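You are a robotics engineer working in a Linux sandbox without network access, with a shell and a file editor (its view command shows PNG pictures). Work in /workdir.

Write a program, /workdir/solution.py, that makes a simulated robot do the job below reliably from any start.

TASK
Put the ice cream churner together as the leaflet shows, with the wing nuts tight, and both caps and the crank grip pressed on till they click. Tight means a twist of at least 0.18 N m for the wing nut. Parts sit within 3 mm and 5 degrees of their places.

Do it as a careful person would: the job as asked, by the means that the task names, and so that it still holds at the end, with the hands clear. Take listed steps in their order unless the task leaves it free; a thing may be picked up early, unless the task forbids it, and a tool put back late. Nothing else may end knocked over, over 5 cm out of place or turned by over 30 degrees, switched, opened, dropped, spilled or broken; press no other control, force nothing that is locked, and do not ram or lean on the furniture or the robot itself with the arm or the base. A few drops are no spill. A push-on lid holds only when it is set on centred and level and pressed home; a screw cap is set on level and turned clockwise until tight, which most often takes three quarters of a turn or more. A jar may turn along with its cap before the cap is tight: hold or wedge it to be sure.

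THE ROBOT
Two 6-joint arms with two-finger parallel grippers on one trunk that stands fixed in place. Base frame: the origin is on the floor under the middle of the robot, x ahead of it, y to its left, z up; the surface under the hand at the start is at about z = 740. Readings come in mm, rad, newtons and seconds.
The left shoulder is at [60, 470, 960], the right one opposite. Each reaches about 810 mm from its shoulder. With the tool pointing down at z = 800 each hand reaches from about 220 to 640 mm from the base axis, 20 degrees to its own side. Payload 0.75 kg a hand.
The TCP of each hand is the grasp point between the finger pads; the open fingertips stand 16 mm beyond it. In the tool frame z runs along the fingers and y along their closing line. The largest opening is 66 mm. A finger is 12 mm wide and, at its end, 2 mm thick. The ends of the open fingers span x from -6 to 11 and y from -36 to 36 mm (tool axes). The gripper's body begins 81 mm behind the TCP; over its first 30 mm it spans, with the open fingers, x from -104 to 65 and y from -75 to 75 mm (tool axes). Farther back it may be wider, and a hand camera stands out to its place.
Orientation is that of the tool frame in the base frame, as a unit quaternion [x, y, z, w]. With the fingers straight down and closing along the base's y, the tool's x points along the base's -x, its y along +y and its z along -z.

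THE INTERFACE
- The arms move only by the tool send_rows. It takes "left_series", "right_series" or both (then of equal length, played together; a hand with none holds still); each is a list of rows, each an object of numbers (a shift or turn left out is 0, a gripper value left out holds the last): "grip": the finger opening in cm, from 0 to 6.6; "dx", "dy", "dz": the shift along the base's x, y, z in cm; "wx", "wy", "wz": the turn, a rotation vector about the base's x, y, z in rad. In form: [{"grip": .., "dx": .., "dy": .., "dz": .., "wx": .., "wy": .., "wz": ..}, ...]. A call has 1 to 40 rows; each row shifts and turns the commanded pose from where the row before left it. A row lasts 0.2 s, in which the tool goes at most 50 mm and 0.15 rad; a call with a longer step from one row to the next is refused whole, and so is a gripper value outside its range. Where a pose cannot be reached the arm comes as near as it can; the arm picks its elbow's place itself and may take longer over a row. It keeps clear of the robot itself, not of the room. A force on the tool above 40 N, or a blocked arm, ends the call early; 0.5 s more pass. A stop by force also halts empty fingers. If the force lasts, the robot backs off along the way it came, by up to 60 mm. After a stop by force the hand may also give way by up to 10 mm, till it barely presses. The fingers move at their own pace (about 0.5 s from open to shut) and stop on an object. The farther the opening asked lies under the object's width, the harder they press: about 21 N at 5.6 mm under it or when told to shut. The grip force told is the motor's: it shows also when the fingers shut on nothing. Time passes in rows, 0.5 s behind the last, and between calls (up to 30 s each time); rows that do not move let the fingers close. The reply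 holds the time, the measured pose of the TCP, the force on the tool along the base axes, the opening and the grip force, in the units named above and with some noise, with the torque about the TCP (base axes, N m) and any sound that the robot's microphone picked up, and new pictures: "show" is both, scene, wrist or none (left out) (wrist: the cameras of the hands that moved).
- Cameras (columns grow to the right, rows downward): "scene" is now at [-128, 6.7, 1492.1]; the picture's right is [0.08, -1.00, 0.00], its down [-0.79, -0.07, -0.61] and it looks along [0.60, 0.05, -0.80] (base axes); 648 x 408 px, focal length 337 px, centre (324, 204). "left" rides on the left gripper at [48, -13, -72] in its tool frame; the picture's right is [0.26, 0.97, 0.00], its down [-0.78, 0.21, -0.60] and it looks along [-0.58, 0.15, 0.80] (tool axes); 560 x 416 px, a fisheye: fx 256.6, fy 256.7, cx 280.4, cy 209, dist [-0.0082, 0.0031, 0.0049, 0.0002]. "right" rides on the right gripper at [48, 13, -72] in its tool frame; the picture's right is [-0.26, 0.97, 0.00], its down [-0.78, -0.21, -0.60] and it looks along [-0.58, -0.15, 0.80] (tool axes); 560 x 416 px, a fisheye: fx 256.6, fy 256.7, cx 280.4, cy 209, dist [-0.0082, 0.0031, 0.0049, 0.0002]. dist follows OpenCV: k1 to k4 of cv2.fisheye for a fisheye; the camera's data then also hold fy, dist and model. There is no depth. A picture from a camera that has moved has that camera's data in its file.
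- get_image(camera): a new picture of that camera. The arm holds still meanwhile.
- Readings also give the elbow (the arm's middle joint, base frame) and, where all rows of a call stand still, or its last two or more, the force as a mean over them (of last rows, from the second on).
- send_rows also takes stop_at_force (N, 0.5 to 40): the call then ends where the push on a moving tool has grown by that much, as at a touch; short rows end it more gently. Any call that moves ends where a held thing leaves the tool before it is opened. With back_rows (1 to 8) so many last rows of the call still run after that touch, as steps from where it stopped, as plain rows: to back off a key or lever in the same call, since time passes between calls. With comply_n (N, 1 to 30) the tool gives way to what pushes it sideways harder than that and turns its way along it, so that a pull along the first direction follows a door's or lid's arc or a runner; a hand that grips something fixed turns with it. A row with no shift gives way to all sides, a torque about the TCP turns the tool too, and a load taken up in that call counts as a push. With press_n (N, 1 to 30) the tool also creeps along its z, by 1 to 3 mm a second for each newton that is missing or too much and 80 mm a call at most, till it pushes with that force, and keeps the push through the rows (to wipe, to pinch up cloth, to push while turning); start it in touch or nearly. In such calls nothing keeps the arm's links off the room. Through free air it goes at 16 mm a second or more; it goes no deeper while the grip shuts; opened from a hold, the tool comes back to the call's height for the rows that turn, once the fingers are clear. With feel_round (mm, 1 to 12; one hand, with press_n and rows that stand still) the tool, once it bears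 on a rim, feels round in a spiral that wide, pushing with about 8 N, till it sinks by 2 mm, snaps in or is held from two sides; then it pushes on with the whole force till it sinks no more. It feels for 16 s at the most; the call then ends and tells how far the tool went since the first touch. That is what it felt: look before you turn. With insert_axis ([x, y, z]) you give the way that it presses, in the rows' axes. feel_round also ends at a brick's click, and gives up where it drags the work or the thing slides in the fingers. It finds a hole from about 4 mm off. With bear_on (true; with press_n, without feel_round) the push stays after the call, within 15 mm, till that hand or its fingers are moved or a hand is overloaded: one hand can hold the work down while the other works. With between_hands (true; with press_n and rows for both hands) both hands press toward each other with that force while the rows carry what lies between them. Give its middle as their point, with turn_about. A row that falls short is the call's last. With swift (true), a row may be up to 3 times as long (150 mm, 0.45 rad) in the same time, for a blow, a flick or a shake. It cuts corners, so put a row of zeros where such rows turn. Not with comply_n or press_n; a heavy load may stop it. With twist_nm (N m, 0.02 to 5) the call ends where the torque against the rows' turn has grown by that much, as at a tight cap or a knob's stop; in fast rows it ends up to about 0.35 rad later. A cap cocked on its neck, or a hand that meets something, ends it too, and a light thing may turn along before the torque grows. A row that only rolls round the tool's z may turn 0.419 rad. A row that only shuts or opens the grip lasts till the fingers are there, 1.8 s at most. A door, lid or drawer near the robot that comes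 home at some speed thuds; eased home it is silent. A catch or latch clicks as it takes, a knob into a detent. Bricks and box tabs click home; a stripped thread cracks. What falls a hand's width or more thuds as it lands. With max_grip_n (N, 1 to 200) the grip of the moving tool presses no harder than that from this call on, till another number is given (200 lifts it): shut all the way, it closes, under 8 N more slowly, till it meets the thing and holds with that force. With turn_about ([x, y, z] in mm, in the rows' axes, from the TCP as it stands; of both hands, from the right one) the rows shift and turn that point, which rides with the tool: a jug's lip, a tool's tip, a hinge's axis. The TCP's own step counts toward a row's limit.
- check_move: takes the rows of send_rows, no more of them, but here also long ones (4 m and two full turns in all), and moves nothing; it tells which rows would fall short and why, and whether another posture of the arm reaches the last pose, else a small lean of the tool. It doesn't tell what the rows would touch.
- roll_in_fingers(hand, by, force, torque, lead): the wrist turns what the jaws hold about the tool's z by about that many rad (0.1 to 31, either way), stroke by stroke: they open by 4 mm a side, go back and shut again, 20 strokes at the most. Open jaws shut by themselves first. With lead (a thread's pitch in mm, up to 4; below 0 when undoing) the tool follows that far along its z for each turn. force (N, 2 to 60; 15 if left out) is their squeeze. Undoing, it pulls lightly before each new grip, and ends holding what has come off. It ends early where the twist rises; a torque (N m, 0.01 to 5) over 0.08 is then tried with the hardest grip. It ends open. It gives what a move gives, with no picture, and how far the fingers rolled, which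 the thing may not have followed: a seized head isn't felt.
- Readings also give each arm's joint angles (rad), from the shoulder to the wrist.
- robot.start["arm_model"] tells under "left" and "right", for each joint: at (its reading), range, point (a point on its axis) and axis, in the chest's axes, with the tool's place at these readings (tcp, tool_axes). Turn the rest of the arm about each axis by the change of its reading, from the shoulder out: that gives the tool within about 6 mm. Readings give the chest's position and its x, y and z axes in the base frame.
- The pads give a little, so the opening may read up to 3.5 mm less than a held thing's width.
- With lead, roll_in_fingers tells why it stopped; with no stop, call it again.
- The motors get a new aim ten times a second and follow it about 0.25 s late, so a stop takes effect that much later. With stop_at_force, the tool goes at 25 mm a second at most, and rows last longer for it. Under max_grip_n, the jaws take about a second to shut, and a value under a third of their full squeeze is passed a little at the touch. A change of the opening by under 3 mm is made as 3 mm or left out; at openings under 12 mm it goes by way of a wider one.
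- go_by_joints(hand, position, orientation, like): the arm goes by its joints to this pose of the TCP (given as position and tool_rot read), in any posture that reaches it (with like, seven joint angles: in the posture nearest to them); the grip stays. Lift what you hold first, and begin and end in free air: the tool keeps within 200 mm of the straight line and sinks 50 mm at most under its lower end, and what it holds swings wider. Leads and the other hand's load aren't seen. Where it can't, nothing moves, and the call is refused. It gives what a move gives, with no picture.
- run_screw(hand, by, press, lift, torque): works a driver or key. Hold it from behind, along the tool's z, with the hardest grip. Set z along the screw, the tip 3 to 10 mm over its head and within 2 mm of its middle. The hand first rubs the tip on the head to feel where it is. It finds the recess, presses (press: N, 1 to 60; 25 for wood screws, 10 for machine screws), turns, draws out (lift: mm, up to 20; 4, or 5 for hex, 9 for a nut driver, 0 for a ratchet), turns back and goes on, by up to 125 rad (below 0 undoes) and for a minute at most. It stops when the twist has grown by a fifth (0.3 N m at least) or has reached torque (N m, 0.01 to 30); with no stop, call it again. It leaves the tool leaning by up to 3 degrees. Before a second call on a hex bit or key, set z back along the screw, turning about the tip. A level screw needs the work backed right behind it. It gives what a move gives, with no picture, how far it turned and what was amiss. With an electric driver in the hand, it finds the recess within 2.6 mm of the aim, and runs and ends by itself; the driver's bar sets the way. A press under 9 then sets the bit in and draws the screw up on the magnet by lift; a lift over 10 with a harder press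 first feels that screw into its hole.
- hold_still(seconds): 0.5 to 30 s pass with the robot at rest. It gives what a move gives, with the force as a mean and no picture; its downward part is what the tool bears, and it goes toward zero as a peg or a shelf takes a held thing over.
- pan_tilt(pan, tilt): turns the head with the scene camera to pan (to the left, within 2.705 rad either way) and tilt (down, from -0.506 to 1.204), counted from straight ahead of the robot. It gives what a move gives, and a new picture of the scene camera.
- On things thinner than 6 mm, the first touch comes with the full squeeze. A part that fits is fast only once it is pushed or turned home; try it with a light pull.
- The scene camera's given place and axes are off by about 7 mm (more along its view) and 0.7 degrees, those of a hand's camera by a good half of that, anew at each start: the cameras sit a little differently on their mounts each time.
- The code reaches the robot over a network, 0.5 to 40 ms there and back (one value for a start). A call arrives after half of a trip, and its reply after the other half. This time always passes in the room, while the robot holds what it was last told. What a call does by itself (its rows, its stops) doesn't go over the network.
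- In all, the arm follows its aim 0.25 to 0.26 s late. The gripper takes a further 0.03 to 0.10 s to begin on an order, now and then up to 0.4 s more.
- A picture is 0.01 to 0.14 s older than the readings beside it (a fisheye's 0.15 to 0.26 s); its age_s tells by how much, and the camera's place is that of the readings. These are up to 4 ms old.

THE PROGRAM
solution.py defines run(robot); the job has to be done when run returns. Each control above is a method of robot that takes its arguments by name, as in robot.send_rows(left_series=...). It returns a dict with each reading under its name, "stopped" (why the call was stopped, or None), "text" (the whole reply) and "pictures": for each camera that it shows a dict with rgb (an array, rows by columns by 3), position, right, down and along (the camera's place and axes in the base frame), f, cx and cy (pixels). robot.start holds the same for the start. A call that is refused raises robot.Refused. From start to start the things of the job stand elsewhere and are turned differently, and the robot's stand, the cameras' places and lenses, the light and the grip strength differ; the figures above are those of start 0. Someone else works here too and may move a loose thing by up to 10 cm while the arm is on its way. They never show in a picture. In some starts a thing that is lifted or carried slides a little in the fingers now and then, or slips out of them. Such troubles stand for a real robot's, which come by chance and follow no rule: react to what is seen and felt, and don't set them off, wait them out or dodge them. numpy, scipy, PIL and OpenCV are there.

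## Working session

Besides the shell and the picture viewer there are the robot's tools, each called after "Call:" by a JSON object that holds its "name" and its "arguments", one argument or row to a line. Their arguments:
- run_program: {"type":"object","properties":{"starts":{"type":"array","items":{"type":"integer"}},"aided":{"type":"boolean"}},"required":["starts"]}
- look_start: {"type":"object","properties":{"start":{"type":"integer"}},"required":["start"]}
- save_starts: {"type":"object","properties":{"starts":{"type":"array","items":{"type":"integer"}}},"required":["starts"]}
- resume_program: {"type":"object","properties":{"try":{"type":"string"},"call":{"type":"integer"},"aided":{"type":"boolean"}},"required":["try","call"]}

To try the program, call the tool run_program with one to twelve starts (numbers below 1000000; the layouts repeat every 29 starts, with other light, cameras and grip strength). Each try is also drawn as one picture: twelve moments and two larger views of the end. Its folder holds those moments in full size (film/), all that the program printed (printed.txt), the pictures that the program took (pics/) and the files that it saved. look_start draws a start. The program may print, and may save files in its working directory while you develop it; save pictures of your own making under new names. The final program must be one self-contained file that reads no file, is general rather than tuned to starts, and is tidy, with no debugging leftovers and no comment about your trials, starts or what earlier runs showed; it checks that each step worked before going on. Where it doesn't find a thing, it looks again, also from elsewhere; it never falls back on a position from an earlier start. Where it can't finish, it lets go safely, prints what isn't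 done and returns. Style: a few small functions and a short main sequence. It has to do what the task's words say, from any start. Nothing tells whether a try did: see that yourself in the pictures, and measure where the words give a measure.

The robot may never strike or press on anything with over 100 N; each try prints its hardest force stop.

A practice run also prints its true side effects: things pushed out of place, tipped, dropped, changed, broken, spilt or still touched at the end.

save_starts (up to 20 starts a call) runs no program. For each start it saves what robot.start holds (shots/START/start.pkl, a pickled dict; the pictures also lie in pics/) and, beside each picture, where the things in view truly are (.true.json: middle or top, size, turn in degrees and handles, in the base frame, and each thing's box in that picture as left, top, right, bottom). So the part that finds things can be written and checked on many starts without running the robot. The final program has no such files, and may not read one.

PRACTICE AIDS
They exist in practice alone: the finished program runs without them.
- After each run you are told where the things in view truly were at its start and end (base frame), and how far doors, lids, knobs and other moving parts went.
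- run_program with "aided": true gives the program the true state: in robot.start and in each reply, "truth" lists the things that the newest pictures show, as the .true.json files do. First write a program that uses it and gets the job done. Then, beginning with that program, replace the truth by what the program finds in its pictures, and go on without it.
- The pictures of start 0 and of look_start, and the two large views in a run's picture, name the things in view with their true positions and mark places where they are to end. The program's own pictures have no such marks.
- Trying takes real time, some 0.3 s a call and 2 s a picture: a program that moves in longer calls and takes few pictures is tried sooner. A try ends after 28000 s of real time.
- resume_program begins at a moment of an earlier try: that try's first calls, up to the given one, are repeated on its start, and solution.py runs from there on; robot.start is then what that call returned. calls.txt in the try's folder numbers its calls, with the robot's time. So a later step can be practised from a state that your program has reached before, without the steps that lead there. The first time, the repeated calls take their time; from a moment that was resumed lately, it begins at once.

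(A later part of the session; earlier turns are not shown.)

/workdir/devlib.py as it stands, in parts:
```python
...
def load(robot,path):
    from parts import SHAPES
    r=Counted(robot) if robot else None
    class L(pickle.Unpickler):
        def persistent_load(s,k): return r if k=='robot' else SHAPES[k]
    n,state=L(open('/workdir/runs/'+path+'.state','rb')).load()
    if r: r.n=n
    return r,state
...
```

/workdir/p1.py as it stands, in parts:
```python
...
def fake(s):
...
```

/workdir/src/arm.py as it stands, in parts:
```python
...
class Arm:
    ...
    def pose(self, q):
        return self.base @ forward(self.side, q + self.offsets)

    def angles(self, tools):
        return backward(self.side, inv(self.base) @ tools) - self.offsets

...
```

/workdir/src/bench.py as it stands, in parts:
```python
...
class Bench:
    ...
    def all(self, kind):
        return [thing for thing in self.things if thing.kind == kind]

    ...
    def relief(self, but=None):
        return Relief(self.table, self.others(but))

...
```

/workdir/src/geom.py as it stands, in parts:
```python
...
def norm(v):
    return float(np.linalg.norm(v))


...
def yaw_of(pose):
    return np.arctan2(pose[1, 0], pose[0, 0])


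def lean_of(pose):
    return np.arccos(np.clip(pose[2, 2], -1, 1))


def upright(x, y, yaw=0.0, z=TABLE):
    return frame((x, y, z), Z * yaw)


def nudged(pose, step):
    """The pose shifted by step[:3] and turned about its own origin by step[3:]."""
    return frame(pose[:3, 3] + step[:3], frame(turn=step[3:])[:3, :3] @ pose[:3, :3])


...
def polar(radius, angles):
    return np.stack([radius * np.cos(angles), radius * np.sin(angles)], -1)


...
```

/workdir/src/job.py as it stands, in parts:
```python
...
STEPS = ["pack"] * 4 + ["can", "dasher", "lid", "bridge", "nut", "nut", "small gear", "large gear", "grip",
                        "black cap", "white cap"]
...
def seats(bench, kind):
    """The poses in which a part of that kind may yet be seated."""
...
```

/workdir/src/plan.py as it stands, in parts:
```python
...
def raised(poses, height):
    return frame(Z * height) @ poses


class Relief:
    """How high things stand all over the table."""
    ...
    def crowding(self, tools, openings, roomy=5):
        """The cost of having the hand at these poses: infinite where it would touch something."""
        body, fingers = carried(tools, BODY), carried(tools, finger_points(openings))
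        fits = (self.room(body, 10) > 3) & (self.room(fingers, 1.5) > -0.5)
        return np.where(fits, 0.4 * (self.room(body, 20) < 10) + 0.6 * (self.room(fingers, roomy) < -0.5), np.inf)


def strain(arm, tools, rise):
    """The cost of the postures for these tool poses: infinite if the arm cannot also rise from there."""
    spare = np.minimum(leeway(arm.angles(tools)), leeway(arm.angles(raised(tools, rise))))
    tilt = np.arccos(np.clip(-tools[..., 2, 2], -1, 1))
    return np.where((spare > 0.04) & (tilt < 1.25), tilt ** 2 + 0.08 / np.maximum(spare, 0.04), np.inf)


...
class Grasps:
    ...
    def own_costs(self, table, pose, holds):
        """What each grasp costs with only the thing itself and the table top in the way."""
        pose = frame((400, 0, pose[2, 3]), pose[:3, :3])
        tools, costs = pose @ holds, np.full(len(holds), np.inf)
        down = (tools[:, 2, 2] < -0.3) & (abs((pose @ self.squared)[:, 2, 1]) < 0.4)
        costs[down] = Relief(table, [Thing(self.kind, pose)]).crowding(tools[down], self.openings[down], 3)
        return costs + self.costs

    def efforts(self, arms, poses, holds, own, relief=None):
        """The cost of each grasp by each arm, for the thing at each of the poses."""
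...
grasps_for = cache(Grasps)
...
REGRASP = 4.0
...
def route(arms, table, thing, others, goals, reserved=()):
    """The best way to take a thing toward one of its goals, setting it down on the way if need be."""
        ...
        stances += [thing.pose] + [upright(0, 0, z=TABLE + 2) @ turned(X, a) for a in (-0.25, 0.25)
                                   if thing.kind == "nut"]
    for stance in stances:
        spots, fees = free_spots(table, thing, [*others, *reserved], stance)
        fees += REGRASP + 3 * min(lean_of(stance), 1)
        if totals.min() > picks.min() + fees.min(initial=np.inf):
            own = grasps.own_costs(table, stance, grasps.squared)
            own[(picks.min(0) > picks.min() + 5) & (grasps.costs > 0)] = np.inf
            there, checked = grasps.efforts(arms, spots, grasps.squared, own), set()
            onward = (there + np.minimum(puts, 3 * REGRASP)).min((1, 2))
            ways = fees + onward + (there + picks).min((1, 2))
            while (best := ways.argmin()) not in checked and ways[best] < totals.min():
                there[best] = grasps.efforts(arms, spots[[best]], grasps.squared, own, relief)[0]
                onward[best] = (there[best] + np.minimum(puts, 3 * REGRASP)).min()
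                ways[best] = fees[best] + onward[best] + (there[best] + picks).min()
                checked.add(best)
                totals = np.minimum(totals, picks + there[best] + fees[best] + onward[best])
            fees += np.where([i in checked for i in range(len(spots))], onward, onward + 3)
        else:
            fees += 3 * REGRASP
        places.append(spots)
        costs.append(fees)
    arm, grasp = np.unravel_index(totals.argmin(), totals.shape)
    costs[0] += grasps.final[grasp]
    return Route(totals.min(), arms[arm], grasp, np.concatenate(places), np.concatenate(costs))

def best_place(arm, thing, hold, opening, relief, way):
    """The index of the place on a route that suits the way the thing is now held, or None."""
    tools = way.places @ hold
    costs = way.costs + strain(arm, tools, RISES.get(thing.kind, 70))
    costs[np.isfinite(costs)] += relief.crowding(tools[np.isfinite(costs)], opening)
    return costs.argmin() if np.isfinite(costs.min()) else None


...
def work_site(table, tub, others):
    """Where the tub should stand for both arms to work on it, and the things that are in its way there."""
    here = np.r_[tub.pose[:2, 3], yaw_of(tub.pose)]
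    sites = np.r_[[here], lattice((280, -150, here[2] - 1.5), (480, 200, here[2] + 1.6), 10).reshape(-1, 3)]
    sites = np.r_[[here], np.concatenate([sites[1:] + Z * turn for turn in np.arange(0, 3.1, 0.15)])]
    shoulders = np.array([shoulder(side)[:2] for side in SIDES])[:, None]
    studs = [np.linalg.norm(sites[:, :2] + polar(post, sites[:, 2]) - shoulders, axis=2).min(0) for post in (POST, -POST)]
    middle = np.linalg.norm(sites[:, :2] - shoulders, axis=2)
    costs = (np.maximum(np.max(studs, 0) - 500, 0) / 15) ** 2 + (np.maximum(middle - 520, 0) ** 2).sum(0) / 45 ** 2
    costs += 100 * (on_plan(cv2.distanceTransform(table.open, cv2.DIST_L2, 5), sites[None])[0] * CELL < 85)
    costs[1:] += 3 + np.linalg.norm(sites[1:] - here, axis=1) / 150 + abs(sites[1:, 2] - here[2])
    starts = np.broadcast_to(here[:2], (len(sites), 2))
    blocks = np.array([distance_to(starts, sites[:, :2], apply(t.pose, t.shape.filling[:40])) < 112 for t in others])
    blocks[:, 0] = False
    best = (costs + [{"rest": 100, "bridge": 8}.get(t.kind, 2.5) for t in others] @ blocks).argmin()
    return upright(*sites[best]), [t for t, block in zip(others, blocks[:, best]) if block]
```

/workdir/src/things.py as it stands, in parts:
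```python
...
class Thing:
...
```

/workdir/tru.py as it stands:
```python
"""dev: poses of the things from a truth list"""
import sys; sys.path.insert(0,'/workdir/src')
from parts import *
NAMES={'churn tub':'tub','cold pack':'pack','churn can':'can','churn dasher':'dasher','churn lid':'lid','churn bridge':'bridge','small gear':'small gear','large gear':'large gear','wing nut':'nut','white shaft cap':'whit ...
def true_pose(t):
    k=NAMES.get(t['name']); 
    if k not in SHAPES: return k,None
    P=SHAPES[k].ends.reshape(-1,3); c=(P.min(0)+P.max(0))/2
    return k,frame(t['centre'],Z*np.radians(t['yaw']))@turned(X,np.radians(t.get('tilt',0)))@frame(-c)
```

```bash
cd /workdir; head -75 runs/034_start5/printed.txt
```

```text
carry 279 nut right 8.47 [287.43 -88.61 746.13]
  see 282 nut 0.81 [-0.29  0.02  0.8   0.91  0.09  0.27]
  shut 33.3 34 [ 1.06 -0.07  1.04] 5.2
  hold 291 0.76 [ 0.22  0.33  0.02  0.58  0.57 -0.77] 33.3
  hold 294 0.73 [ 0.02 -0.01  0.21 -0.49 -0.11 -0.24] 33.3
  see 301 nut 0.69 [-1.27 -0.13  0.51 -0.34 -0.81  1.39]
carry 301 nut right 0.28 [ 479.26 -290.03  750.51]
  see 304 nut 0.68 [-0.03 -0.14  0.13  0.29  0.63  0.28]
  shut 12.2 14 [-0.66 -0.2  -0.23] 31.8
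  hold 310 0.69 [-2.01 -0.25 -0.1   0.07  0.65 -0.21] 12.2
  hold 312 0.78 [ 0.04 -0.13  0.21 -0.    0.04  0.02] 12.2
  hold 314 0.7 [ 0.16 -0.41  0.46 -0.42 -0.18 -0.26] 12.2
  hold 316 0.78 [ 0.04  0.03  0.01  0.18 -0.16  0.21] 12.2
  churner 0.53 [ 0.02 -0.02 -0.1   0.03  0.03 -0.14] 1
  see 316 bridge 0.68 [ 0.04  0.04  0.3   0.37  0.14 -0.01]
  over 12 [-0.29 -0.21 11.8  -0.06  0.19 -0.21]
  hold 322 0.63 [ 0.52 -0.2  -0.68 -1.01 -1.23  0.61] 12.2
  started [ 0.13 -0.32  5.55]
  churner 0.59 [ 0.46 -0.37 -0.04  0.01 -0.    0.1 ] 1
  see 326 nut 0.67 [-0.2   0.14  0.32  0.08 -0.29 -0.09]
  stroke 1.55 13.6 0.1 [-1.45 -1.43 -1.84]
  stroke 1.55 13.3 0.07 [-0.63  0.01  0.42]
  stroke 1.55 13.3 0.05 [-1.74  0.25 -0.71]
  stroke 1.55 13.6 0.11 [-1.32  0.1  -1.99]
  stroke 1.55 12.6 0.07 [-3.04  0.78  0.06]
  churner 0.44 [ 0.1   0.26 -0.11 -0.01  0.01 -0.54] 2
  stroke 1.55 12.6 0.08 [-0.37  0.04  0.05]
  stroke 1.54 12.9 0.09 [-2.57  0.95 -1.6 ]
  churner 0.48 [ 0.13  0.77 -0.11  0.01  0.01  0.09] 2
  stroke 1.55 12.9 0.08 [-2.35 -0.37 -2.01]
  stroke 1.55 12.2 0.05 [-2.25 -0.07 -0.08]
  stroke 1.54 12.6 0.11 [-1.67  0.03 -1.35]
  stroke 1.55 12.2 0.06 [-1.48  0.13 -0.53]
  stroke -0.79 12.2 -0.22 [-0.67 -0.47 -1.86]
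  proof -0.75 -0.04 stopped in row 4 (right hand): the torque grew by the amount asked; the commanded pose is now the measured one
  churner 0.47 [-0.18  0.47  0.21  0.   -0.01  0.53] 2
saved s8 call 398
carry 398 nut right 20.42 [ 262.75 -359.2   746.65]
  see 402 nut 0.87 [ 0.52  0.19  0.13 -0.31  0.2   0.28]
  shut 33.3 34 [ 0.14 -0.29  0.11] 3.7
  hold 411 0.78 [-1.23  1.38 -1.67 -5.63 -4.22  0.87] 33.3
  hold 414 0.66 [-0.01  0.17  0.01  0.61  0.02 -2.74] 33.3
  see 421 nut 0.67 [ 0.06 -0.71  0.63  0.85  0.05 -3.41]
carry 421 nut right 19.66 [398.57  29.93 750.63]
  see 425 nut 0.67 [0.03 0.03 0.19 0.06 0.23 1.31]
  shut 33.3 34 [0.21 0.27 0.84] 4.5
  hold 434 0.55 [-1.33  1.23 -5.52  4.01  6.37  1.84] 33.3
  hold 436 0.59 [-0.19 -0.07 -1.02 -1.35 -0.16 -1.99] 33.3
  see 443 nut 0.68 [ 3.27  0.9   0.12  0.52 -0.23 -1.23]
carry 443 nut left inf [386.68  29.44 750.12]
Trying again: there is no way to take the nut.
  churner 0.48 [-0.66  0.2   0.63 -0.   -0.04 -0.83] 2
stock [('large gear', 0.69), ('small gear', 0.63), ('grip', 0.72), ('white cap', 0.63), ('black cap', 0.72), ('nut', 0.7)]
  found rest 0.72 [ 499.28 -117.52  746.25] 0.0
carry 481 nut left inf [386.72  29.73 750.2 ]
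Trying again: there is no way to take the nut.
  churner 0.48 [ 0.06  0.02  0.63  0.01 -0.02  0.05] 3
stock [('large gear', 0.7), ('small gear', 0.61), ('grip', 0.75), ('white cap', 0.65), ('black cap', 0.75), ('nut', 0.68), ('rest', 0.71)]
carry 518 nut left inf [387.19  30.32 749.53]
Trying again: there is no way to take the nut.
  churner 0.48 [0.04 0.01 0.46 0.   0.01 0.3 ] 4
stock [('large gear', 0.69), ('small gear', 0.65), ('grip', 0.73), ('white cap', 0.67), ('black cap', 0.72), ('nut', 0.65), ('rest', 0.68)]
carry 555 nut left inf [387.46  29.96 749.53]
Trying again: there is no way to take the nut.
  churner 0.47 [ 0.15 -0.14  0.79  0.01 -0.01 -0.03] 4
stock [('large gear', 0.68), ('small gear', 0.66), ('grip', 0.73), ('white cap', 0.67), ('black cap', 0.72), ('nut', 0.62), ('rest', 0.73)]
carry 592 nut left inf [387.32  29.92 749.71]
Trying again: there is no way to take the nut.
  churner 0.48 [-0.1   0.05  0.63  0.01 -0.01 -0.02] 1
stock [('large gear', 0.69), ('small gear', 0.61), ('grip', 0.73), ('white cap', 0.66), ('black cap', 0.71), ('nut', 0.7), ('rest', 0.7)]
carry 629 nut left inf [387.11  30.15 749.37]
Trying again: there is no way to take the nut.
  churner 0.47 [-0.07  0.04  0.54  0.01 -0.02  0.07] 4
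stock [('large gear', 0.68), ('small gear', 0.65), ('grip', 0.74), ('white cap', 0.65), ('black cap', 0.73), ('nut', 0.7), ('rest', 0.73)]
carry 666 nut left inf [387.11  30.22 749.19]
```

View /workdir/runs/034_start5/film.png

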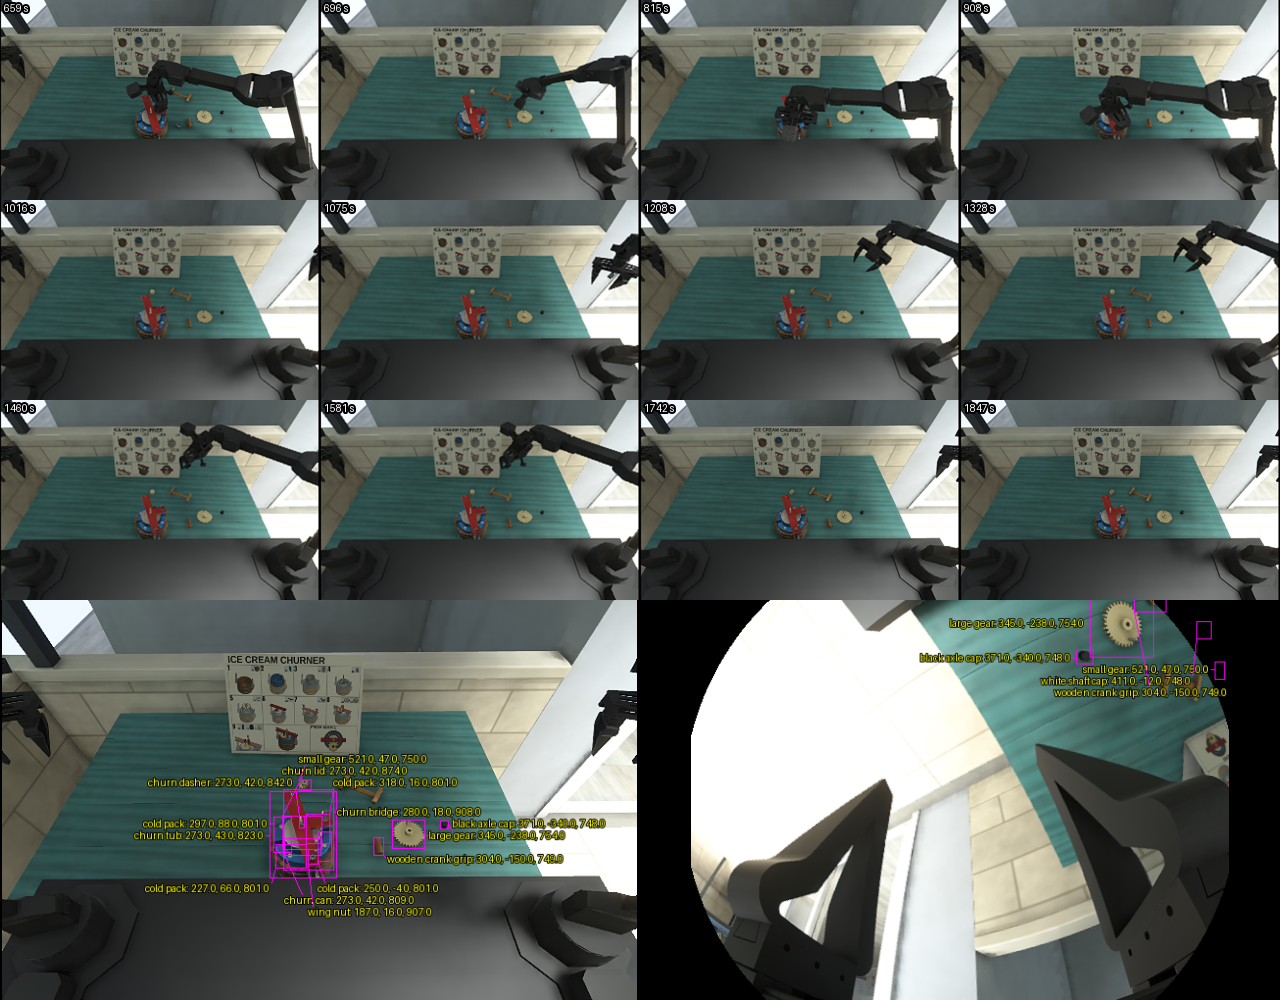

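```bash
cd /workdir; cat > t9.py <<'E'
from devlib import *
from job import *
_,bench=load(None,'034_start5/s8')
for t in bench.things: print(t.kind,t.seated,t.tight,t.pose[:3,3],np.degrees(yaw_of(t.pose)).round(1))
goals=seats(bench,'nut'); print(len(goals),goals[0][:3,3])
g=grasps_for('nut'); nut=[t for t in bench.all('nut') if not t.seated][0]
f=np.flatnonzero(np.isfinite(g.final)); print(f,g.squared[f])
standing=g.own_costs(bench.table,upright(0,0),g.squared); print(standing[f])
rel=bench.relief(nut)
for a in bench.arms:
    T=goals[:,None]@g.squared[f]
    print(a.side,strain(a,T,70).T, rel.crowding(T.reshape(-1,4,4),np.full(T.size//16,26.)))
    print(a.angles(T[0,0]),a.angles(raised(T[0,0],70)))
E
python3 t9.py
```

```text
tub False False [270.67  46.19 740.  ] 17.7
pack True False [269.27  43.69 751.  ] 152.8
pack True False [271.15  44.79 750.43] -117.7
pack True False [271.54  44.96 750.06] 62.6
pack True False [271.08  45.18 750.79] -27.8
large gear False False [ 342.6  -234.68  740.  ] -23.2
lid True False [270.57  44.71 861.23] 17.5
bridge True False [270.26  46.19 889.19] 17.8
can True False [271.37  45.   750.88] -117.5
dasher True False [272.22  43.74 755.43] 107.8
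small gear False False [518.36  50.09 740.  ] -154.0
grip False False [ 323.89 -146.3   749.5 ] -87.4
white cap False False [408.05  -8.55 740.  ] -75.8
black cap False False [ 369.48 -337.23  740.  ] 100.2
nut True True [184.36  18.86 898.  ] 121.6
nut False False [ 253.38 -362.29  748.26] 108.3
24 [355.96  73.67 897.19]
[2952 3024] [[[ 1.   0.  -0.  -0.5]
  [ 0.  -1.   0.  -0. ]
  [-0.  -0.  -1.  20.5]
  [ 0.   0.   0.   1. ]]

 [[-1.   0.  -0.   0.5]
  [ 0.   1.   0.   0. ]
  [ 0.   0.  -1.  20.5]
  [ 0.   0.   0.   1. ]]]
[0. 0.]
left [[0.14 0.14 0.14 0.14 0.14 0.14 0.14 0.14 0.14 0.14 0.14 0.14 0.14 0.14 0.14 0.14 0.14 0.24 1.2   inf 1.08 0.24 0.14 0.14]
 [0.14 0.14 0.14 0.14 0.14 0.24 1.2   inf 1.08 0.24 0.14 0.14 0.14 0.14 0.14 0.14 0.14 0.14 0.14 0.14 0.14 0.14 0.14 0.14]] [0. 0. 0. 0. 0. 0. 0. 0. 0. 0. 0. 0. 0. 0. 0. 0. 0. 0. 0. 0. 0. 0. 0. 0. 0. 0. 0. 0. 0. 0. 0. 0. 0. 0. 0. 0. 0. 0. 0. 0. 0. 0. 0. 0. 0. 0. 0. 0.]
[-0.9   0.52  1.29 -0.09  1.31  1.83] [-0.9   0.49  1.11 -0.09  1.52  1.83]
right [[inf inf inf inf inf inf inf inf inf inf inf inf inf inf inf inf inf inf inf inf inf inf inf inf]
 [inf inf inf inf inf inf inf inf inf inf inf inf inf inf inf inf inf inf inf inf inf inf inf inf]] [0. 0. 0. 0. 0. 0. 0. 0. 0. 0. 0. 0. 0. 0. 0. 0. 0. 0. 0. 0. 0. 0. 0. 0. 0. 0. 0. 0. 0. 0. 0. 0. 0. 0. 0. 0. 0. 0. 0. 0. 0. 0. 0. 0. 0. 0. 0. 0.]
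[ 1.09  1.13  0.21 -0.06  1.79 -2.34] [ 1.09  1.02  0.21 -0.06  1.89 -2.34]
```

```bash
cd /workdir; cat p3.py layouts.py; python3 - <<'E'
from layouts import *
E
```

```text
from p1 import *
def seats(kind,tub,things):
    P=tub.pose; spin=lambda n,z,at=(0,0),ph=0:np.array([P@upright(*at,ph+2*np.pi*k/n,z) for k in range(n)])
    if kind=='pack': return np.array([g for g in spin(4,8,ph=np.pi/4) if not any(t.seated and t.kind=='pack' and abs(t.pose-g).max()<.1 for t in things)])
    if kind=='can': return spin(24,8)
    if kind=='dasher': return spin(4,16)
    if kind=='lid': return spin(24,117)
    if kind=='bridge': return spin(2,150)
    B=[t for t in things if t.kind=='bridge'][0].pose; P=B
    if kind=='nut': return np.concatenate([spin(12,8,(x,0)) for x in(90,-90) if not any(t.seated and t.kind=='nut' and norm(t.pose[:3,3]-apply(B,(x,0,8)))<3 for t in things)])
    if kind=='small gear': return spin(4,9)
    if kind=='large gear': return spin(1,9,AXLE)
    if kind=='grip': return spin(24,17,AXLE+CRANK)
    if kind=='black cap': return spin(24,29,AXLE)
    if kind=='white cap': return spin(24,29)
def move(arms,table,thing,things,goals,log,ghost=[]):
    for leg in range(4):
        others=[o for o in things if o is not thing]; way=route(arms,table,thing,others,goals,ghost)
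        if not np.isfinite(way.cost): log.append(thing.kind+' STUCK'); return False
        G=grasps_for(thing.kind); i=best_place(way.arm,thing,G.squared[way.grasp],G.widths[way.grasp]+12,Relief(table,others),way)
        if i is None: log.append(thing.kind+' NOPLACE'); return False
        thing.pose=way.places[i]; done=i<len(goals)
        if lean_of(thing.pose)<.5: thing.pose=upright(*thing.pose[:2,3],yaw_of(thing.pose)) if not done else thing.pose
        if not done or way.cost>3: log.append('%s%s:%s%.0f'%(thing.kind[:7],'' if done else '>',way.arm.side[0],way.cost))
        if done or not len(goals): thing.seated=done; return True
    log.append('LOOP')
if __name__=='__main__':
  for s in map(int,sys.argv[1:]):
    arms,table,things=fake(s); table.leaflet*=0; t0=time.time(); log=[]
    tub=[t for t in things if t.kind=='tub'][0]; site,blockers=work_site(table,tub,[t for t in things if t is not tub])
    log.append('tub %d,%d,%d>%d,%d,%d'%(*tub.pose[:2,3],yaw_of(tub.pose)*57.3%180,*site[:2,3],yaw_of(site)*57.3%180))
    ghost=[Thing('tub',nudged(tub.pose,gap(tub.pose,site)*k/4)) for k in range(1,5)]
    for t in blockers: move(arms,table,t,things,np.zeros((0,4,4)),log,ghost)
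    tub.pose=site; log.append('|')
    for kind in ['pack']*4+['can','dasher','lid','bridge','nut','nut','small gear','large gear','grip','black cap','white cap']:
        C=[t for t in things if t.kind==kind and not t.seated]
        if not C: continue
        goals=seats(kind,tub,things)
        t=min(C,key=lambda t:route(arms,table,t,[o for o in things if o is not t],goals).cost) if len(C)>1 else C[0]
        move(arms,table,t,things,goals,log)
    print(s,' '.join(log),'%.0fs'%(time.time()-t0),flush=True)
import json,collections,numpy as np
def layout(s):
    th={}
    for c in ['scene','left','right']:
        for t in json.load(open(f'/workdir/shots/{s%29}/pics/000_{c}.true.json'))['things']:
            th[(t['name'],tuple(t['centre']))]=t
    return list(th.values())
if __name__=='__main__':
    import cv2
    D=collections.defaultdict(list)
    M=np.full((5*330,6*460,3),255,np.uint8)
    col={'churn tub':(20,80,160),'cold pack':(255,100,0),'churn can':(120,120,120),'churn dasher':(200,0,200),'churn lid':(200,200,0),'churn bridge':(0,0,255),'small gear':(0,180,220),'large gear':(0,180,220),'wing nut':(0,150,0),'white shaft cap':(180,180,180),'black axle cap':(0,0,0),'wooden crank grip':(20,80,160),'wooden rest':(0,255,0)}
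    for s in range(29):
        r,c=divmod(s,6); im=M[r*330:r*330+330,c*460:c*460+460]
        P=lambda x,y:(int(230-y*.3),int(310-x*.3))
        cv2.putText(im,str(s),(5,20),0,.7,(0,0,0),2); cv2.rectangle(im,(0,0),(459,329),(0,0,0),1)
        for sy in(470,-470): cv2.circle(im,P(60,sy),int(585*.3),(200,200,200),1)
        for t in layout(s):
            x,y,z=t['centre']; dl=np.hypot(x-60,y-470); dr=np.hypot(x-60,y+470)
            D[t['name']].append((int(min(dl,dr)),s,'L' if dl<dr else 'R'))
            a=np.radians(t['yaw']); sx,sy=t['size'][:2]
            if t['name']=='wooden crank grip': sx=45
            if t['name']=='churn tub':
                cv2.circle(im,P(x,y),int(78*.3),col[t['name']],2); sy=20
            if sx==sy: cv2.circle(im,P(x,y),max(2,int(sx*.15)),col[t['name']],-1)
            else:
                pts=[P(x+i*sx/2*np.cos(a)-j*sy/2*np.sin(a),y+i*sx/2*np.sin(a)+j*sy/2*np.cos(a)) for i,j in[(1,1),(1,-1),(-1,-1),(-1,1)]]
                cv2.fillPoly(im,[np.array(pts)],col[t['name']])
    cv2.imwrite('tmp/a.png',cv2.resize(M,None,fx=.72,fy=.72,interpolation=cv2.INTER_AREA))
    for n,l in D.items():
        l.sort(reverse=True); print(n,'L:',sum(x[2]=='L' for x in l),'of',len(l),[x for x in l if x[0]>575],'min',l[-1])
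```

```bash
cd /workdir; export OMP_NUM_THREADS=1 OPENBLAS_NUM_THREADS=1; cat p1.py; python3 layouts.py | cut -c1-400
```

```text
from devlib import *
from plan import *
from tru import true_pose
from layouts import layout
import time
def fake(s):
    arms=[]
    for side in SIDES:
        a=Arm.__new__(Arm); a.side=side; a.mount=camera_mount(side); a.correct(np.zeros(12)); arms.append(a)
    things=[]
    for t in layout(s):
        k,p=true_pose(t)
        if k=='grip': p=frame(t['centre'],Z*np.radians(t['yaw']+90))@turned(X,np.pi/2)@frame(-SHAPES[k].middle)
        if k=='bridge': p=frame(t['centre'],Z*np.radians(t['yaw']))@frame(-SHAPES[k].middle)
        low=apply(p,SHAPES[k].points)[:,2].min()
        p[2,3]+=740-low if k!='bridge' else max(0,740-low)
        things.append(Thing(k,p))
    import json
    c=json.load(open(f'shots/{s}/pics/000_scene.json')); c['rgb']=cv2.imread(f'shots/{s}/pics/000_scene.png')[...,::-1].copy()
    return arms,Table([View(c)]),things
if __name__=='__main__':
  for s in range(29):
    arms,table,things=fake(s); table.leaflet*=0; line=[]; t0=time.time()
    for t in things:
        if t.kind=='rest': continue
        G=grasps_for(t.kind); own=G.own_costs(table,t.pose)
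        c=G.efforts(arms,Relief(table,[o for o in things if o is not t]),t.pose[None],own).min()
        if c>1.6: line.append('%s %.1f(%.1f)'%(t.kind,c,G.efforts(arms,Relief(table,[]),t.pose[None],own).min()))
    print(s,int(GROUND[table.top>0][:,0].min()),line,'%.0fs'%(time.time()-t0))
churn tub L: 22 of 29 [(685, 13, 'L'), (681, 20, 'L'), (669, 24, 'L'), (669, 15, 'L'), (663, 25, 'L'), (663, 18, 'L'), (634, 26, 'R'), (602, 2, 'L'), (598, 1, 'L'), (597, 14, 'L'), (596, 28, 'R'), (596, 12, 'L'), (584, 3, 'R')] min (440, 27, 'L')
cold pack L: 113 of 116 [(727, 4, 'L'), (711, 21, 'L'), (710, 0, 'L'), (707, 10, 'L'), (704, 21, 'L'), (685, 20, 'L'), (685, 9, 'R'), (668, 18, 'L'), (665, 19, 'R'), (660, 14, 'L'), (656, 0, 'L'), (655, 2, 'L'), (644, 23, 'L'), (643, 13, 'L'), (640, 15, 'L'), (640, 7, 'L'), (637, 10, 'L'), (635, 4, 'L'), (634, 11, 'L'), (628, 16, 'L'), (626, 25, 'L'), (626, 10, 'L'), (623, 26, 'L'), (620, 6, 'L'),
churn can L: 29 of 29 [(582, 21, 'L')] min (242, 11, 'L')
churn dasher L: 26 of 29 [(689, 4, 'R'), (679, 3, 'R'), (657, 6, 'L'), (636, 17, 'L'), (633, 15, 'L'), (617, 9, 'L'), (595, 20, 'L'), (579, 13, 'L')] min (259, 5, 'L')
churn lid L: 28 of 29 [(583, 8, 'L')] min (180, 5, 'L')
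churn bridge L: 1 of 29 [(712, 15, 'R'), (685, 18, 'R'), (667, 13, 'R'), (636, 1, 'R'), (629, 7, 'R'), (622, 22, 'R'), (620, 25, 'R'), (613, 21, 'R'), (605, 2, 'R'), (603, 11, 'L'), (596, 20, 'R'), (593, 17, 'R'), (590, 0, 'R'), (583, 8, 'R'), (580, 6, 'R')] min (425, 10, 'R')
small gear L: 4 of 28 [(695, 7, 'L'), (641, 16, 'R'), (625, 5, 'L'), (597, 9, 'R')] min (227, 3, 'R')
large gear L: 3 of 29 [(700, 8, 'L'), (692, 27, 'R'), (690, 0, 'L'), (585, 15, 'R')] min (197, 28, 'R')
wing nut L: 7 of 57 [(697, 11, 'L'), (660, 8, 'R'), (654, 20, 'R'), (648, 7, 'L'), (621, 21, 'R'), (606, 11, 'R'), (588, 24, 'R')] min (231, 5, 'R')
white shaft cap L: 3 of 29 [(693, 23, 'R'), (653, 18, 'R'), (593, 20, 'L'), (593, 16, 'L'), (581, 4, 'R'), (577, 5, 'R')] min (172, 12, 'R')
black axle cap L: 4 of 29 [(619, 0, 'R'), (581, 13, 'L')] min (231, 22, 'R')
wooden crank grip L: 1 of 29 [(693, 21, 'R'), (627, 14, 'R'), (599, 4, 'R'), (581, 1, 'R')] min (179, 16, 'R')
wooden rest L: 0 of 2 [(677, 17, 'R')] min (512, 12, 'R')
```

View /workdir/tmp/a.png

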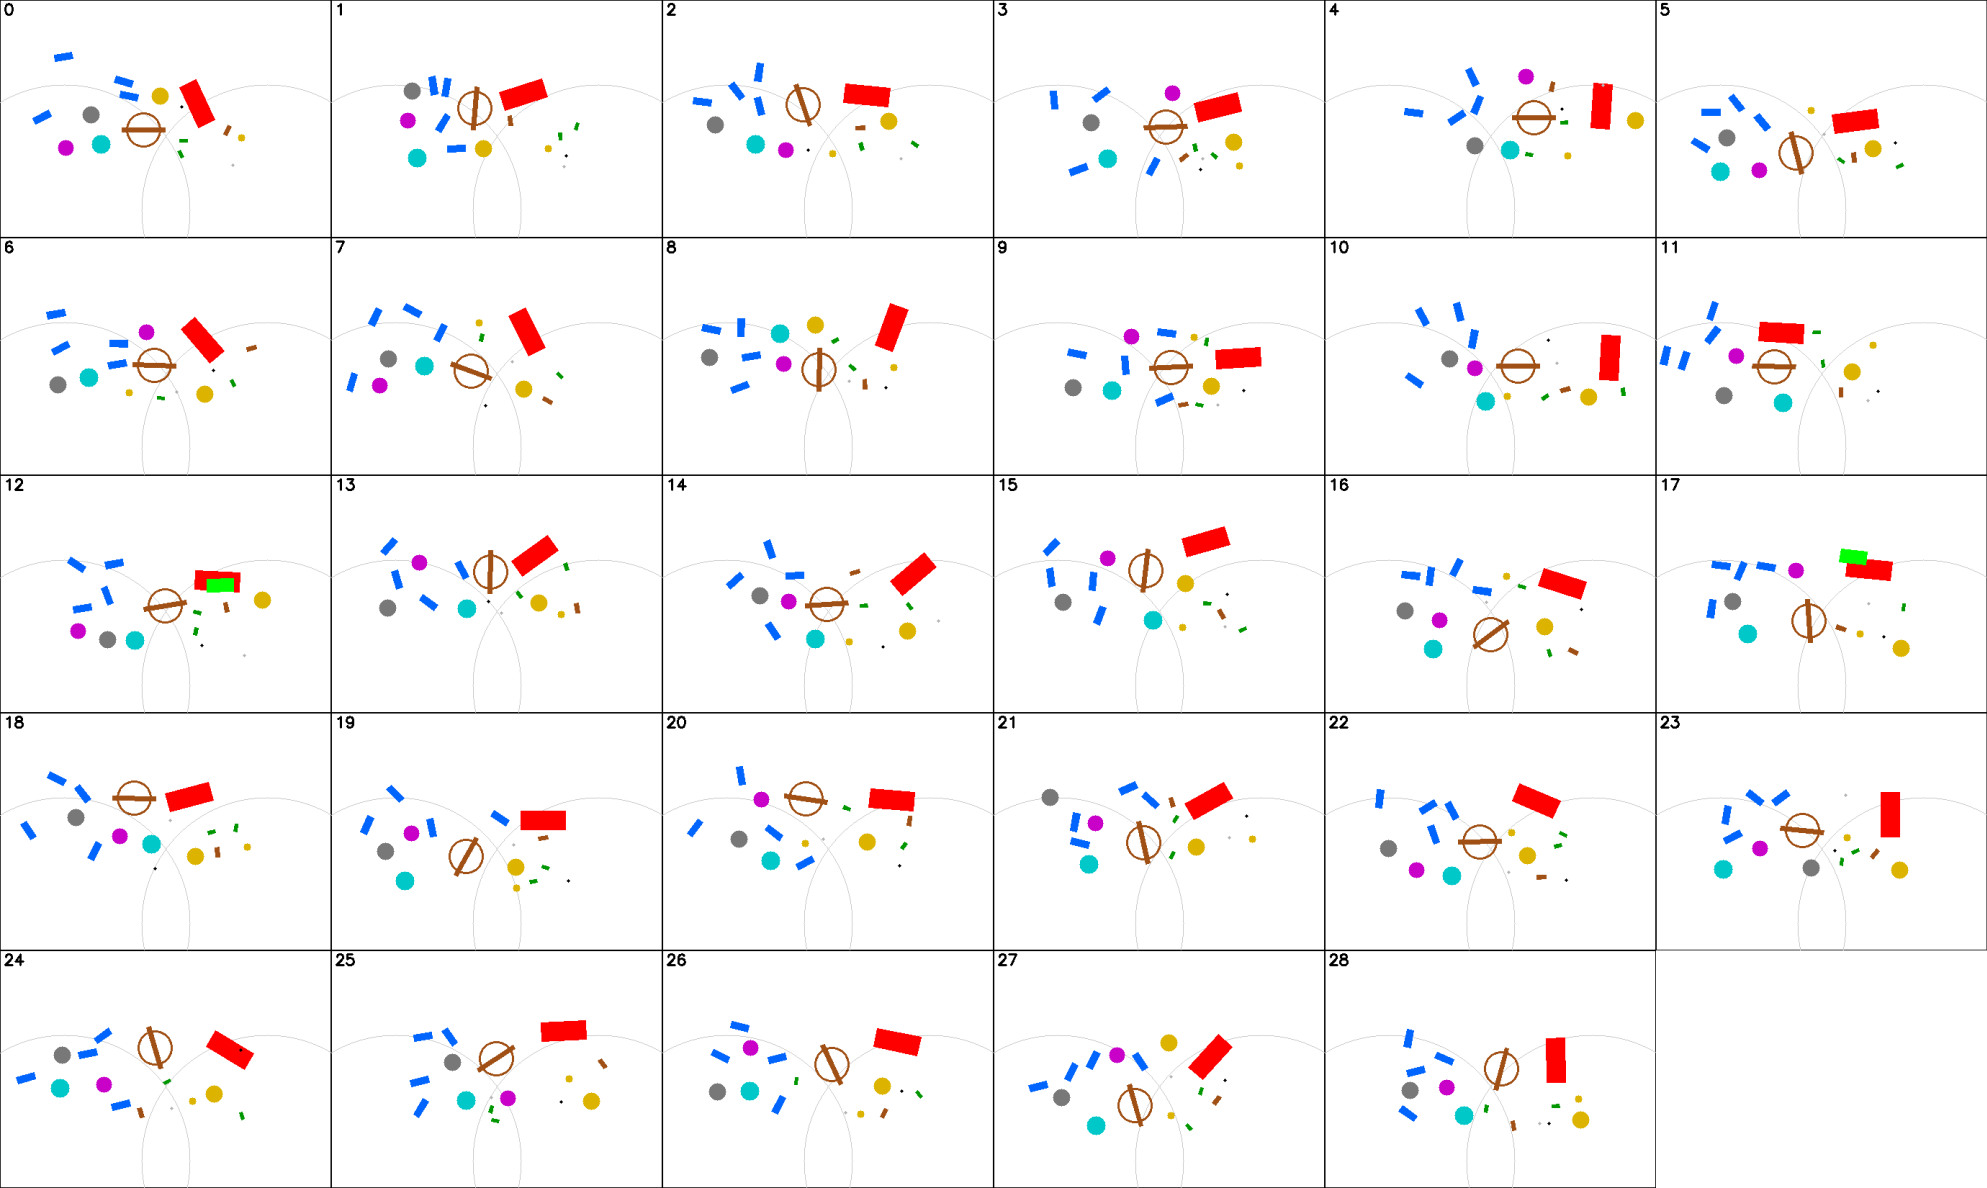

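```bash
cd /workdir; export OMP_NUM_THREADS=1 OPENBLAS_NUM_THREADS=1; python3 - <<'E'
p='src/plan.py'; s=open(p).read()
old=s[s.index("            there, checked = grasps.efforts(arms, spots, grasps.squared, own), set()"):s.index("                ways[best] = fees[best]")]
new='''            there, checked = grasps.efforts(arms, spots, grasps.squared, own), set()
            if not lean_of(stance):
                puts = np.minimum(puts, 5 * REGRASP)
                puts = np.minimum(puts, (there + (fees + (there + puts).min((1, 2)))[:, None, None]).min(0))
            onward = (there + puts).min((1, 2))
            ways = fees + onward + (there + picks).min((1, 2))
            while (best := ways.argmin()) not in checked and ways[best] < totals.min():
                there[best] = grasps.efforts(arms, spots[[best]], grasps.squared, own, relief)[0]
                onward[best] = (there[best] + puts).min()
'''
s=s.replace(old,new)
old=s[s.index("    studs = [np.linalg.norm("):s.index("    costs += 100 * (on_plan")]
new='''    studs = np.array([np.linalg.norm(sites[:, :2] + polar(post, sites[:, 2]) - shoulders, axis=2)
                      for post in (POST, -POST)])
    middle = np.linalg.norm(sites[:, :2] - shoulders, axis=2)
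    costs = (np.maximum(studs.min(1).max(0) - 510, 0) / 15) ** 2 + (np.maximum(middle - 520, 0) ** 2).sum(0) / 45 ** 2
    nut_side = int(sum(t.middle[1] for t in others if t.kind == "nut") < 0)
    costs += np.clip(studs[:, nut_side].max(0) - 515, 0, 25) / 5
'''
s=s.replace(old,new)
open(p,'w').write(s)
E
cat > p3.py <<'E'
from p1 import *
import job
from job import seats,STEPS
class B:
    def __init__(s,things): s.things=things
    def all(s,k): return [t for t in s.things if t.kind==k]
def move(arms,table,thing,things,goals,log,ghost=[]):
    for leg in range(5):
        others=[o for o in things if o is not thing]; way=route(arms,table,thing,others,goals,ghost)
        if not np.isfinite(way.cost): log.append(thing.kind+' STUCK'); return False
        G=grasps_for(thing.kind); i=best_place(way.arm,thing,G.squared[way.grasp],G.widths[way.grasp]+12,Relief(table,others),way)
        if i is None: log.append(thing.kind+' NOPLACE'); return False
        thing.pose=way.places[i]; done=i<len(goals)
        if lean_of(thing.pose)<.5: thing.pose=upright(*thing.pose[:2,3],yaw_of(thing.pose)) if not done else thing.pose
        if not done or way.cost>3: log.append('%s%s:%s%.0f'%(thing.kind[:7],'' if done else '>',way.arm.side[0],way.cost))
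        if done or not len(goals): thing.seated=done; return True
    log.append('LOOP')
if __name__=='__main__':
  for s in map(int,sys.argv[1:]):
    arms,table,things=fake(s); table.leaflet*=0; t0=time.time(); log=[]
    tub=[t for t in things if t.kind=='tub'][0]; site,blockers=work_site(table,tub,[t for t in things if t is not tub])
    log.append('tub %d,%d,%d>%d,%d,%d'%(*tub.pose[:2,3],yaw_of(tub.pose)*57.3%180,*site[:2,3],yaw_of(site)*57.3%180))
    ghost=[Thing('tub',nudged(tub.pose,gap(tub.pose,site)*k/4)) for k in range(1,5)]
    for t in blockers: move(arms,table,t,things,np.zeros((0,4,4)),log,ghost)
    tub.pose=site; log.append('|')
    for kind in STEPS:
        C=[t for t in things if t.kind==kind and not t.seated]
        if not C: continue
        try: goals=seats(B(things),kind)
        except IndexError: continue
        t=min(C,key=lambda t:route(arms,table,t,[o for o in things if o is not t],goals).cost) if len(C)>1 else C[0]
        move(arms,table,t,things,goals,log)
    print(s,' '.join(log),'%.0fs'%(time.time()-t0),flush=True)
E
(python3 p3.py $(seq 0 2 28) > tmp/pa.txt 2>&1 &  python3 p3.py $(seq 1 2 28) > tmp/pb.txt 2>&1; wait); cat tmp/pa.txt tmp/pb.txt | sort -n
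```

```text
0 tub 432,101,89>300,60,89 | pack:l7 pack:l11 nut>:r8 nut>:r14 nut>:r9 17s
1 tub 531,101,174>310,-30,149 large g>:l24 grip>:r26 | pack>:l5 pack>:l6 nut>:r9 nut>:r9 19s
2 tub 547,116,19>350,0,61 small g>:r24 black c>:l24 | pack:l3 pack>:l9 nut>:r9 nut>:r31 nut>:r15 nut>:r10 nut>:r10 nut>:r10 LOOP grip>:r9 18s
3 tub 445,-30,90>350,-90,125 nut>:r28 grip>:r26 | pack:l3 pack:l7 nut>:r8 14s
4 tub 487,-202,89>350,0,89 can>:l24 lid>:r25 | pack:l3 pack>:l13 nut>:r9 nut>:r30 nut>:r14 nut>:r10 nut>:r10 nut>:r10 LOOP 18s
5 tub 325,117,13>310,60,13 | nut>:r9 nut>:r14 nut>:r10 nut>:r10 nut>:r10 nut>:r10 LOOP grip>:r9 17s
6 tub 442,51,87>310,-40,148 nut>:l30 white c>:r24 | pack:l9 nut>:r9 nut>:l9 large g>:r5 15s
7 tub 414,119,69>380,20,69 | pack>:l5 pack>:l13 nut>:r9 nut>:l37 nut>:l9 grip>:r9 black cap STUCK 17s
8 tub 421,41,179>350,20,50 | nut>:r9 nut>:r15 nut>:r10 nut>:r10 nut>:r10 nut>:r10 LOOP large g:l4 14s
9 tub 432,-54,92>310,-40,144 pack>:r24 grip>:r27 | pack:r4 nut>:r31 nut>:r9 nut>:r31 nut>:r8 16s
10 tub 437,-128,89>320,-40,150 lid>:l24 small g>:r24 | pack>:l6 pack>:l11 nut>:r9 nut>:r9 18s
11 tub 436,220,88>310,40,28 lid>:l24 | pack>:l5 nut>:r31 nut>:r9 nut>:l44 nut>:l9 grip>:r16 19s
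12 tub 428,1,98>310,-30,150 nut>:r29 | pack>:l6 nut>:r9 15s
13 tub 585,30,179>390,20,76 lid>:l24 white c>:r25 black c>:l25 | pack>:l8 nut>:r9 nut>:r31 nut>:r15 nut>:r11 nut>:r11 nut>:r11 LOOP grip>:r9 18s
14 tub 436,6,93>330,-50,145 lid>:l24 small g>:r24 | pack>:l6 pack>:l7 nut>:r8 nut>:r9 16s
15 tub 591,63,173>360,20,62 lid>:l25 | pack>:l8 bridge>:r14 nut>:r9 nut>:r15 nut>:r10 nut>:r10 nut>:r10 nut>:r10 LOOP grip>:r9 17s
16 tub 296,-3,127>370,-110,127 | pack:l4 pack>:r6 pack>:l9 nut>:r31 nut>:r8 nut>:r37 nut>:r9 grip>:r11 20s
17 tub 358,58,4>310,-30,149 grip>:r26 | pack>:l8 nut>:r8 14s
18 tub 638,144,89>360,-70,140 lid>:l25 large g>:r24 white c>:r25 | pack>:l6 pack>:l10 nut>:r9 nut>:r31 nut>:r9 19s
19 tub 367,142,151>300,-30,151 small g>:r25 large g>:r24 | pack>:r5 nut>:r30 nut>:r10 nut>:r44 nut>:r9 19s
20 tub 634,103,80>350,-70,141 small g>:l25 large g>:r24 white c>:l25 | pack>:l7 nut>:r9 nut>:r38 nut>:r9 19s
21 tub 433,73,11>350,-50,140 nut>:r30 | pack:l9 pack>:r9 nut>:r31 nut>:r11 large g>:r5 18s
22 tub 436,49,90>310,-30,151 white c>:r24 | pack:l5 pack>:l6 nut>:r9 nut>:r30 nut>:r9 grip>:r9 19s
23 tub 489,90,84>320,50,84 can>:l24 | nut>:r9 nut>:r32 nut>:r14 nut>:l5 17s
24 tub 582,50,16>310,-40,154 small g>:r24 nut>:r31 white c>:r24 | pack>:l6 nut>:r9 nut>:r30 nut>:r30 nut>:r30 nut>:r9 21s
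25 tub 532,3,123>360,-20,123 dasher>:r24 nut>:l29 white c>:l24 | pack>:l8 nut STUCK 14s
26 tub 504,-17,25>320,30,33 | pack:l5 nut>:l8 nut>:r9 15s
27 tub 316,111,16>280,-20,153 small g>:l25 | pack:l3 nut STUCK nut STUCK 17s
28 tub 484,-51,164>340,-50,147 nut>:l29 | pack>:l6 nut>:r30 nut>:r9 grip STUCK 16s
```

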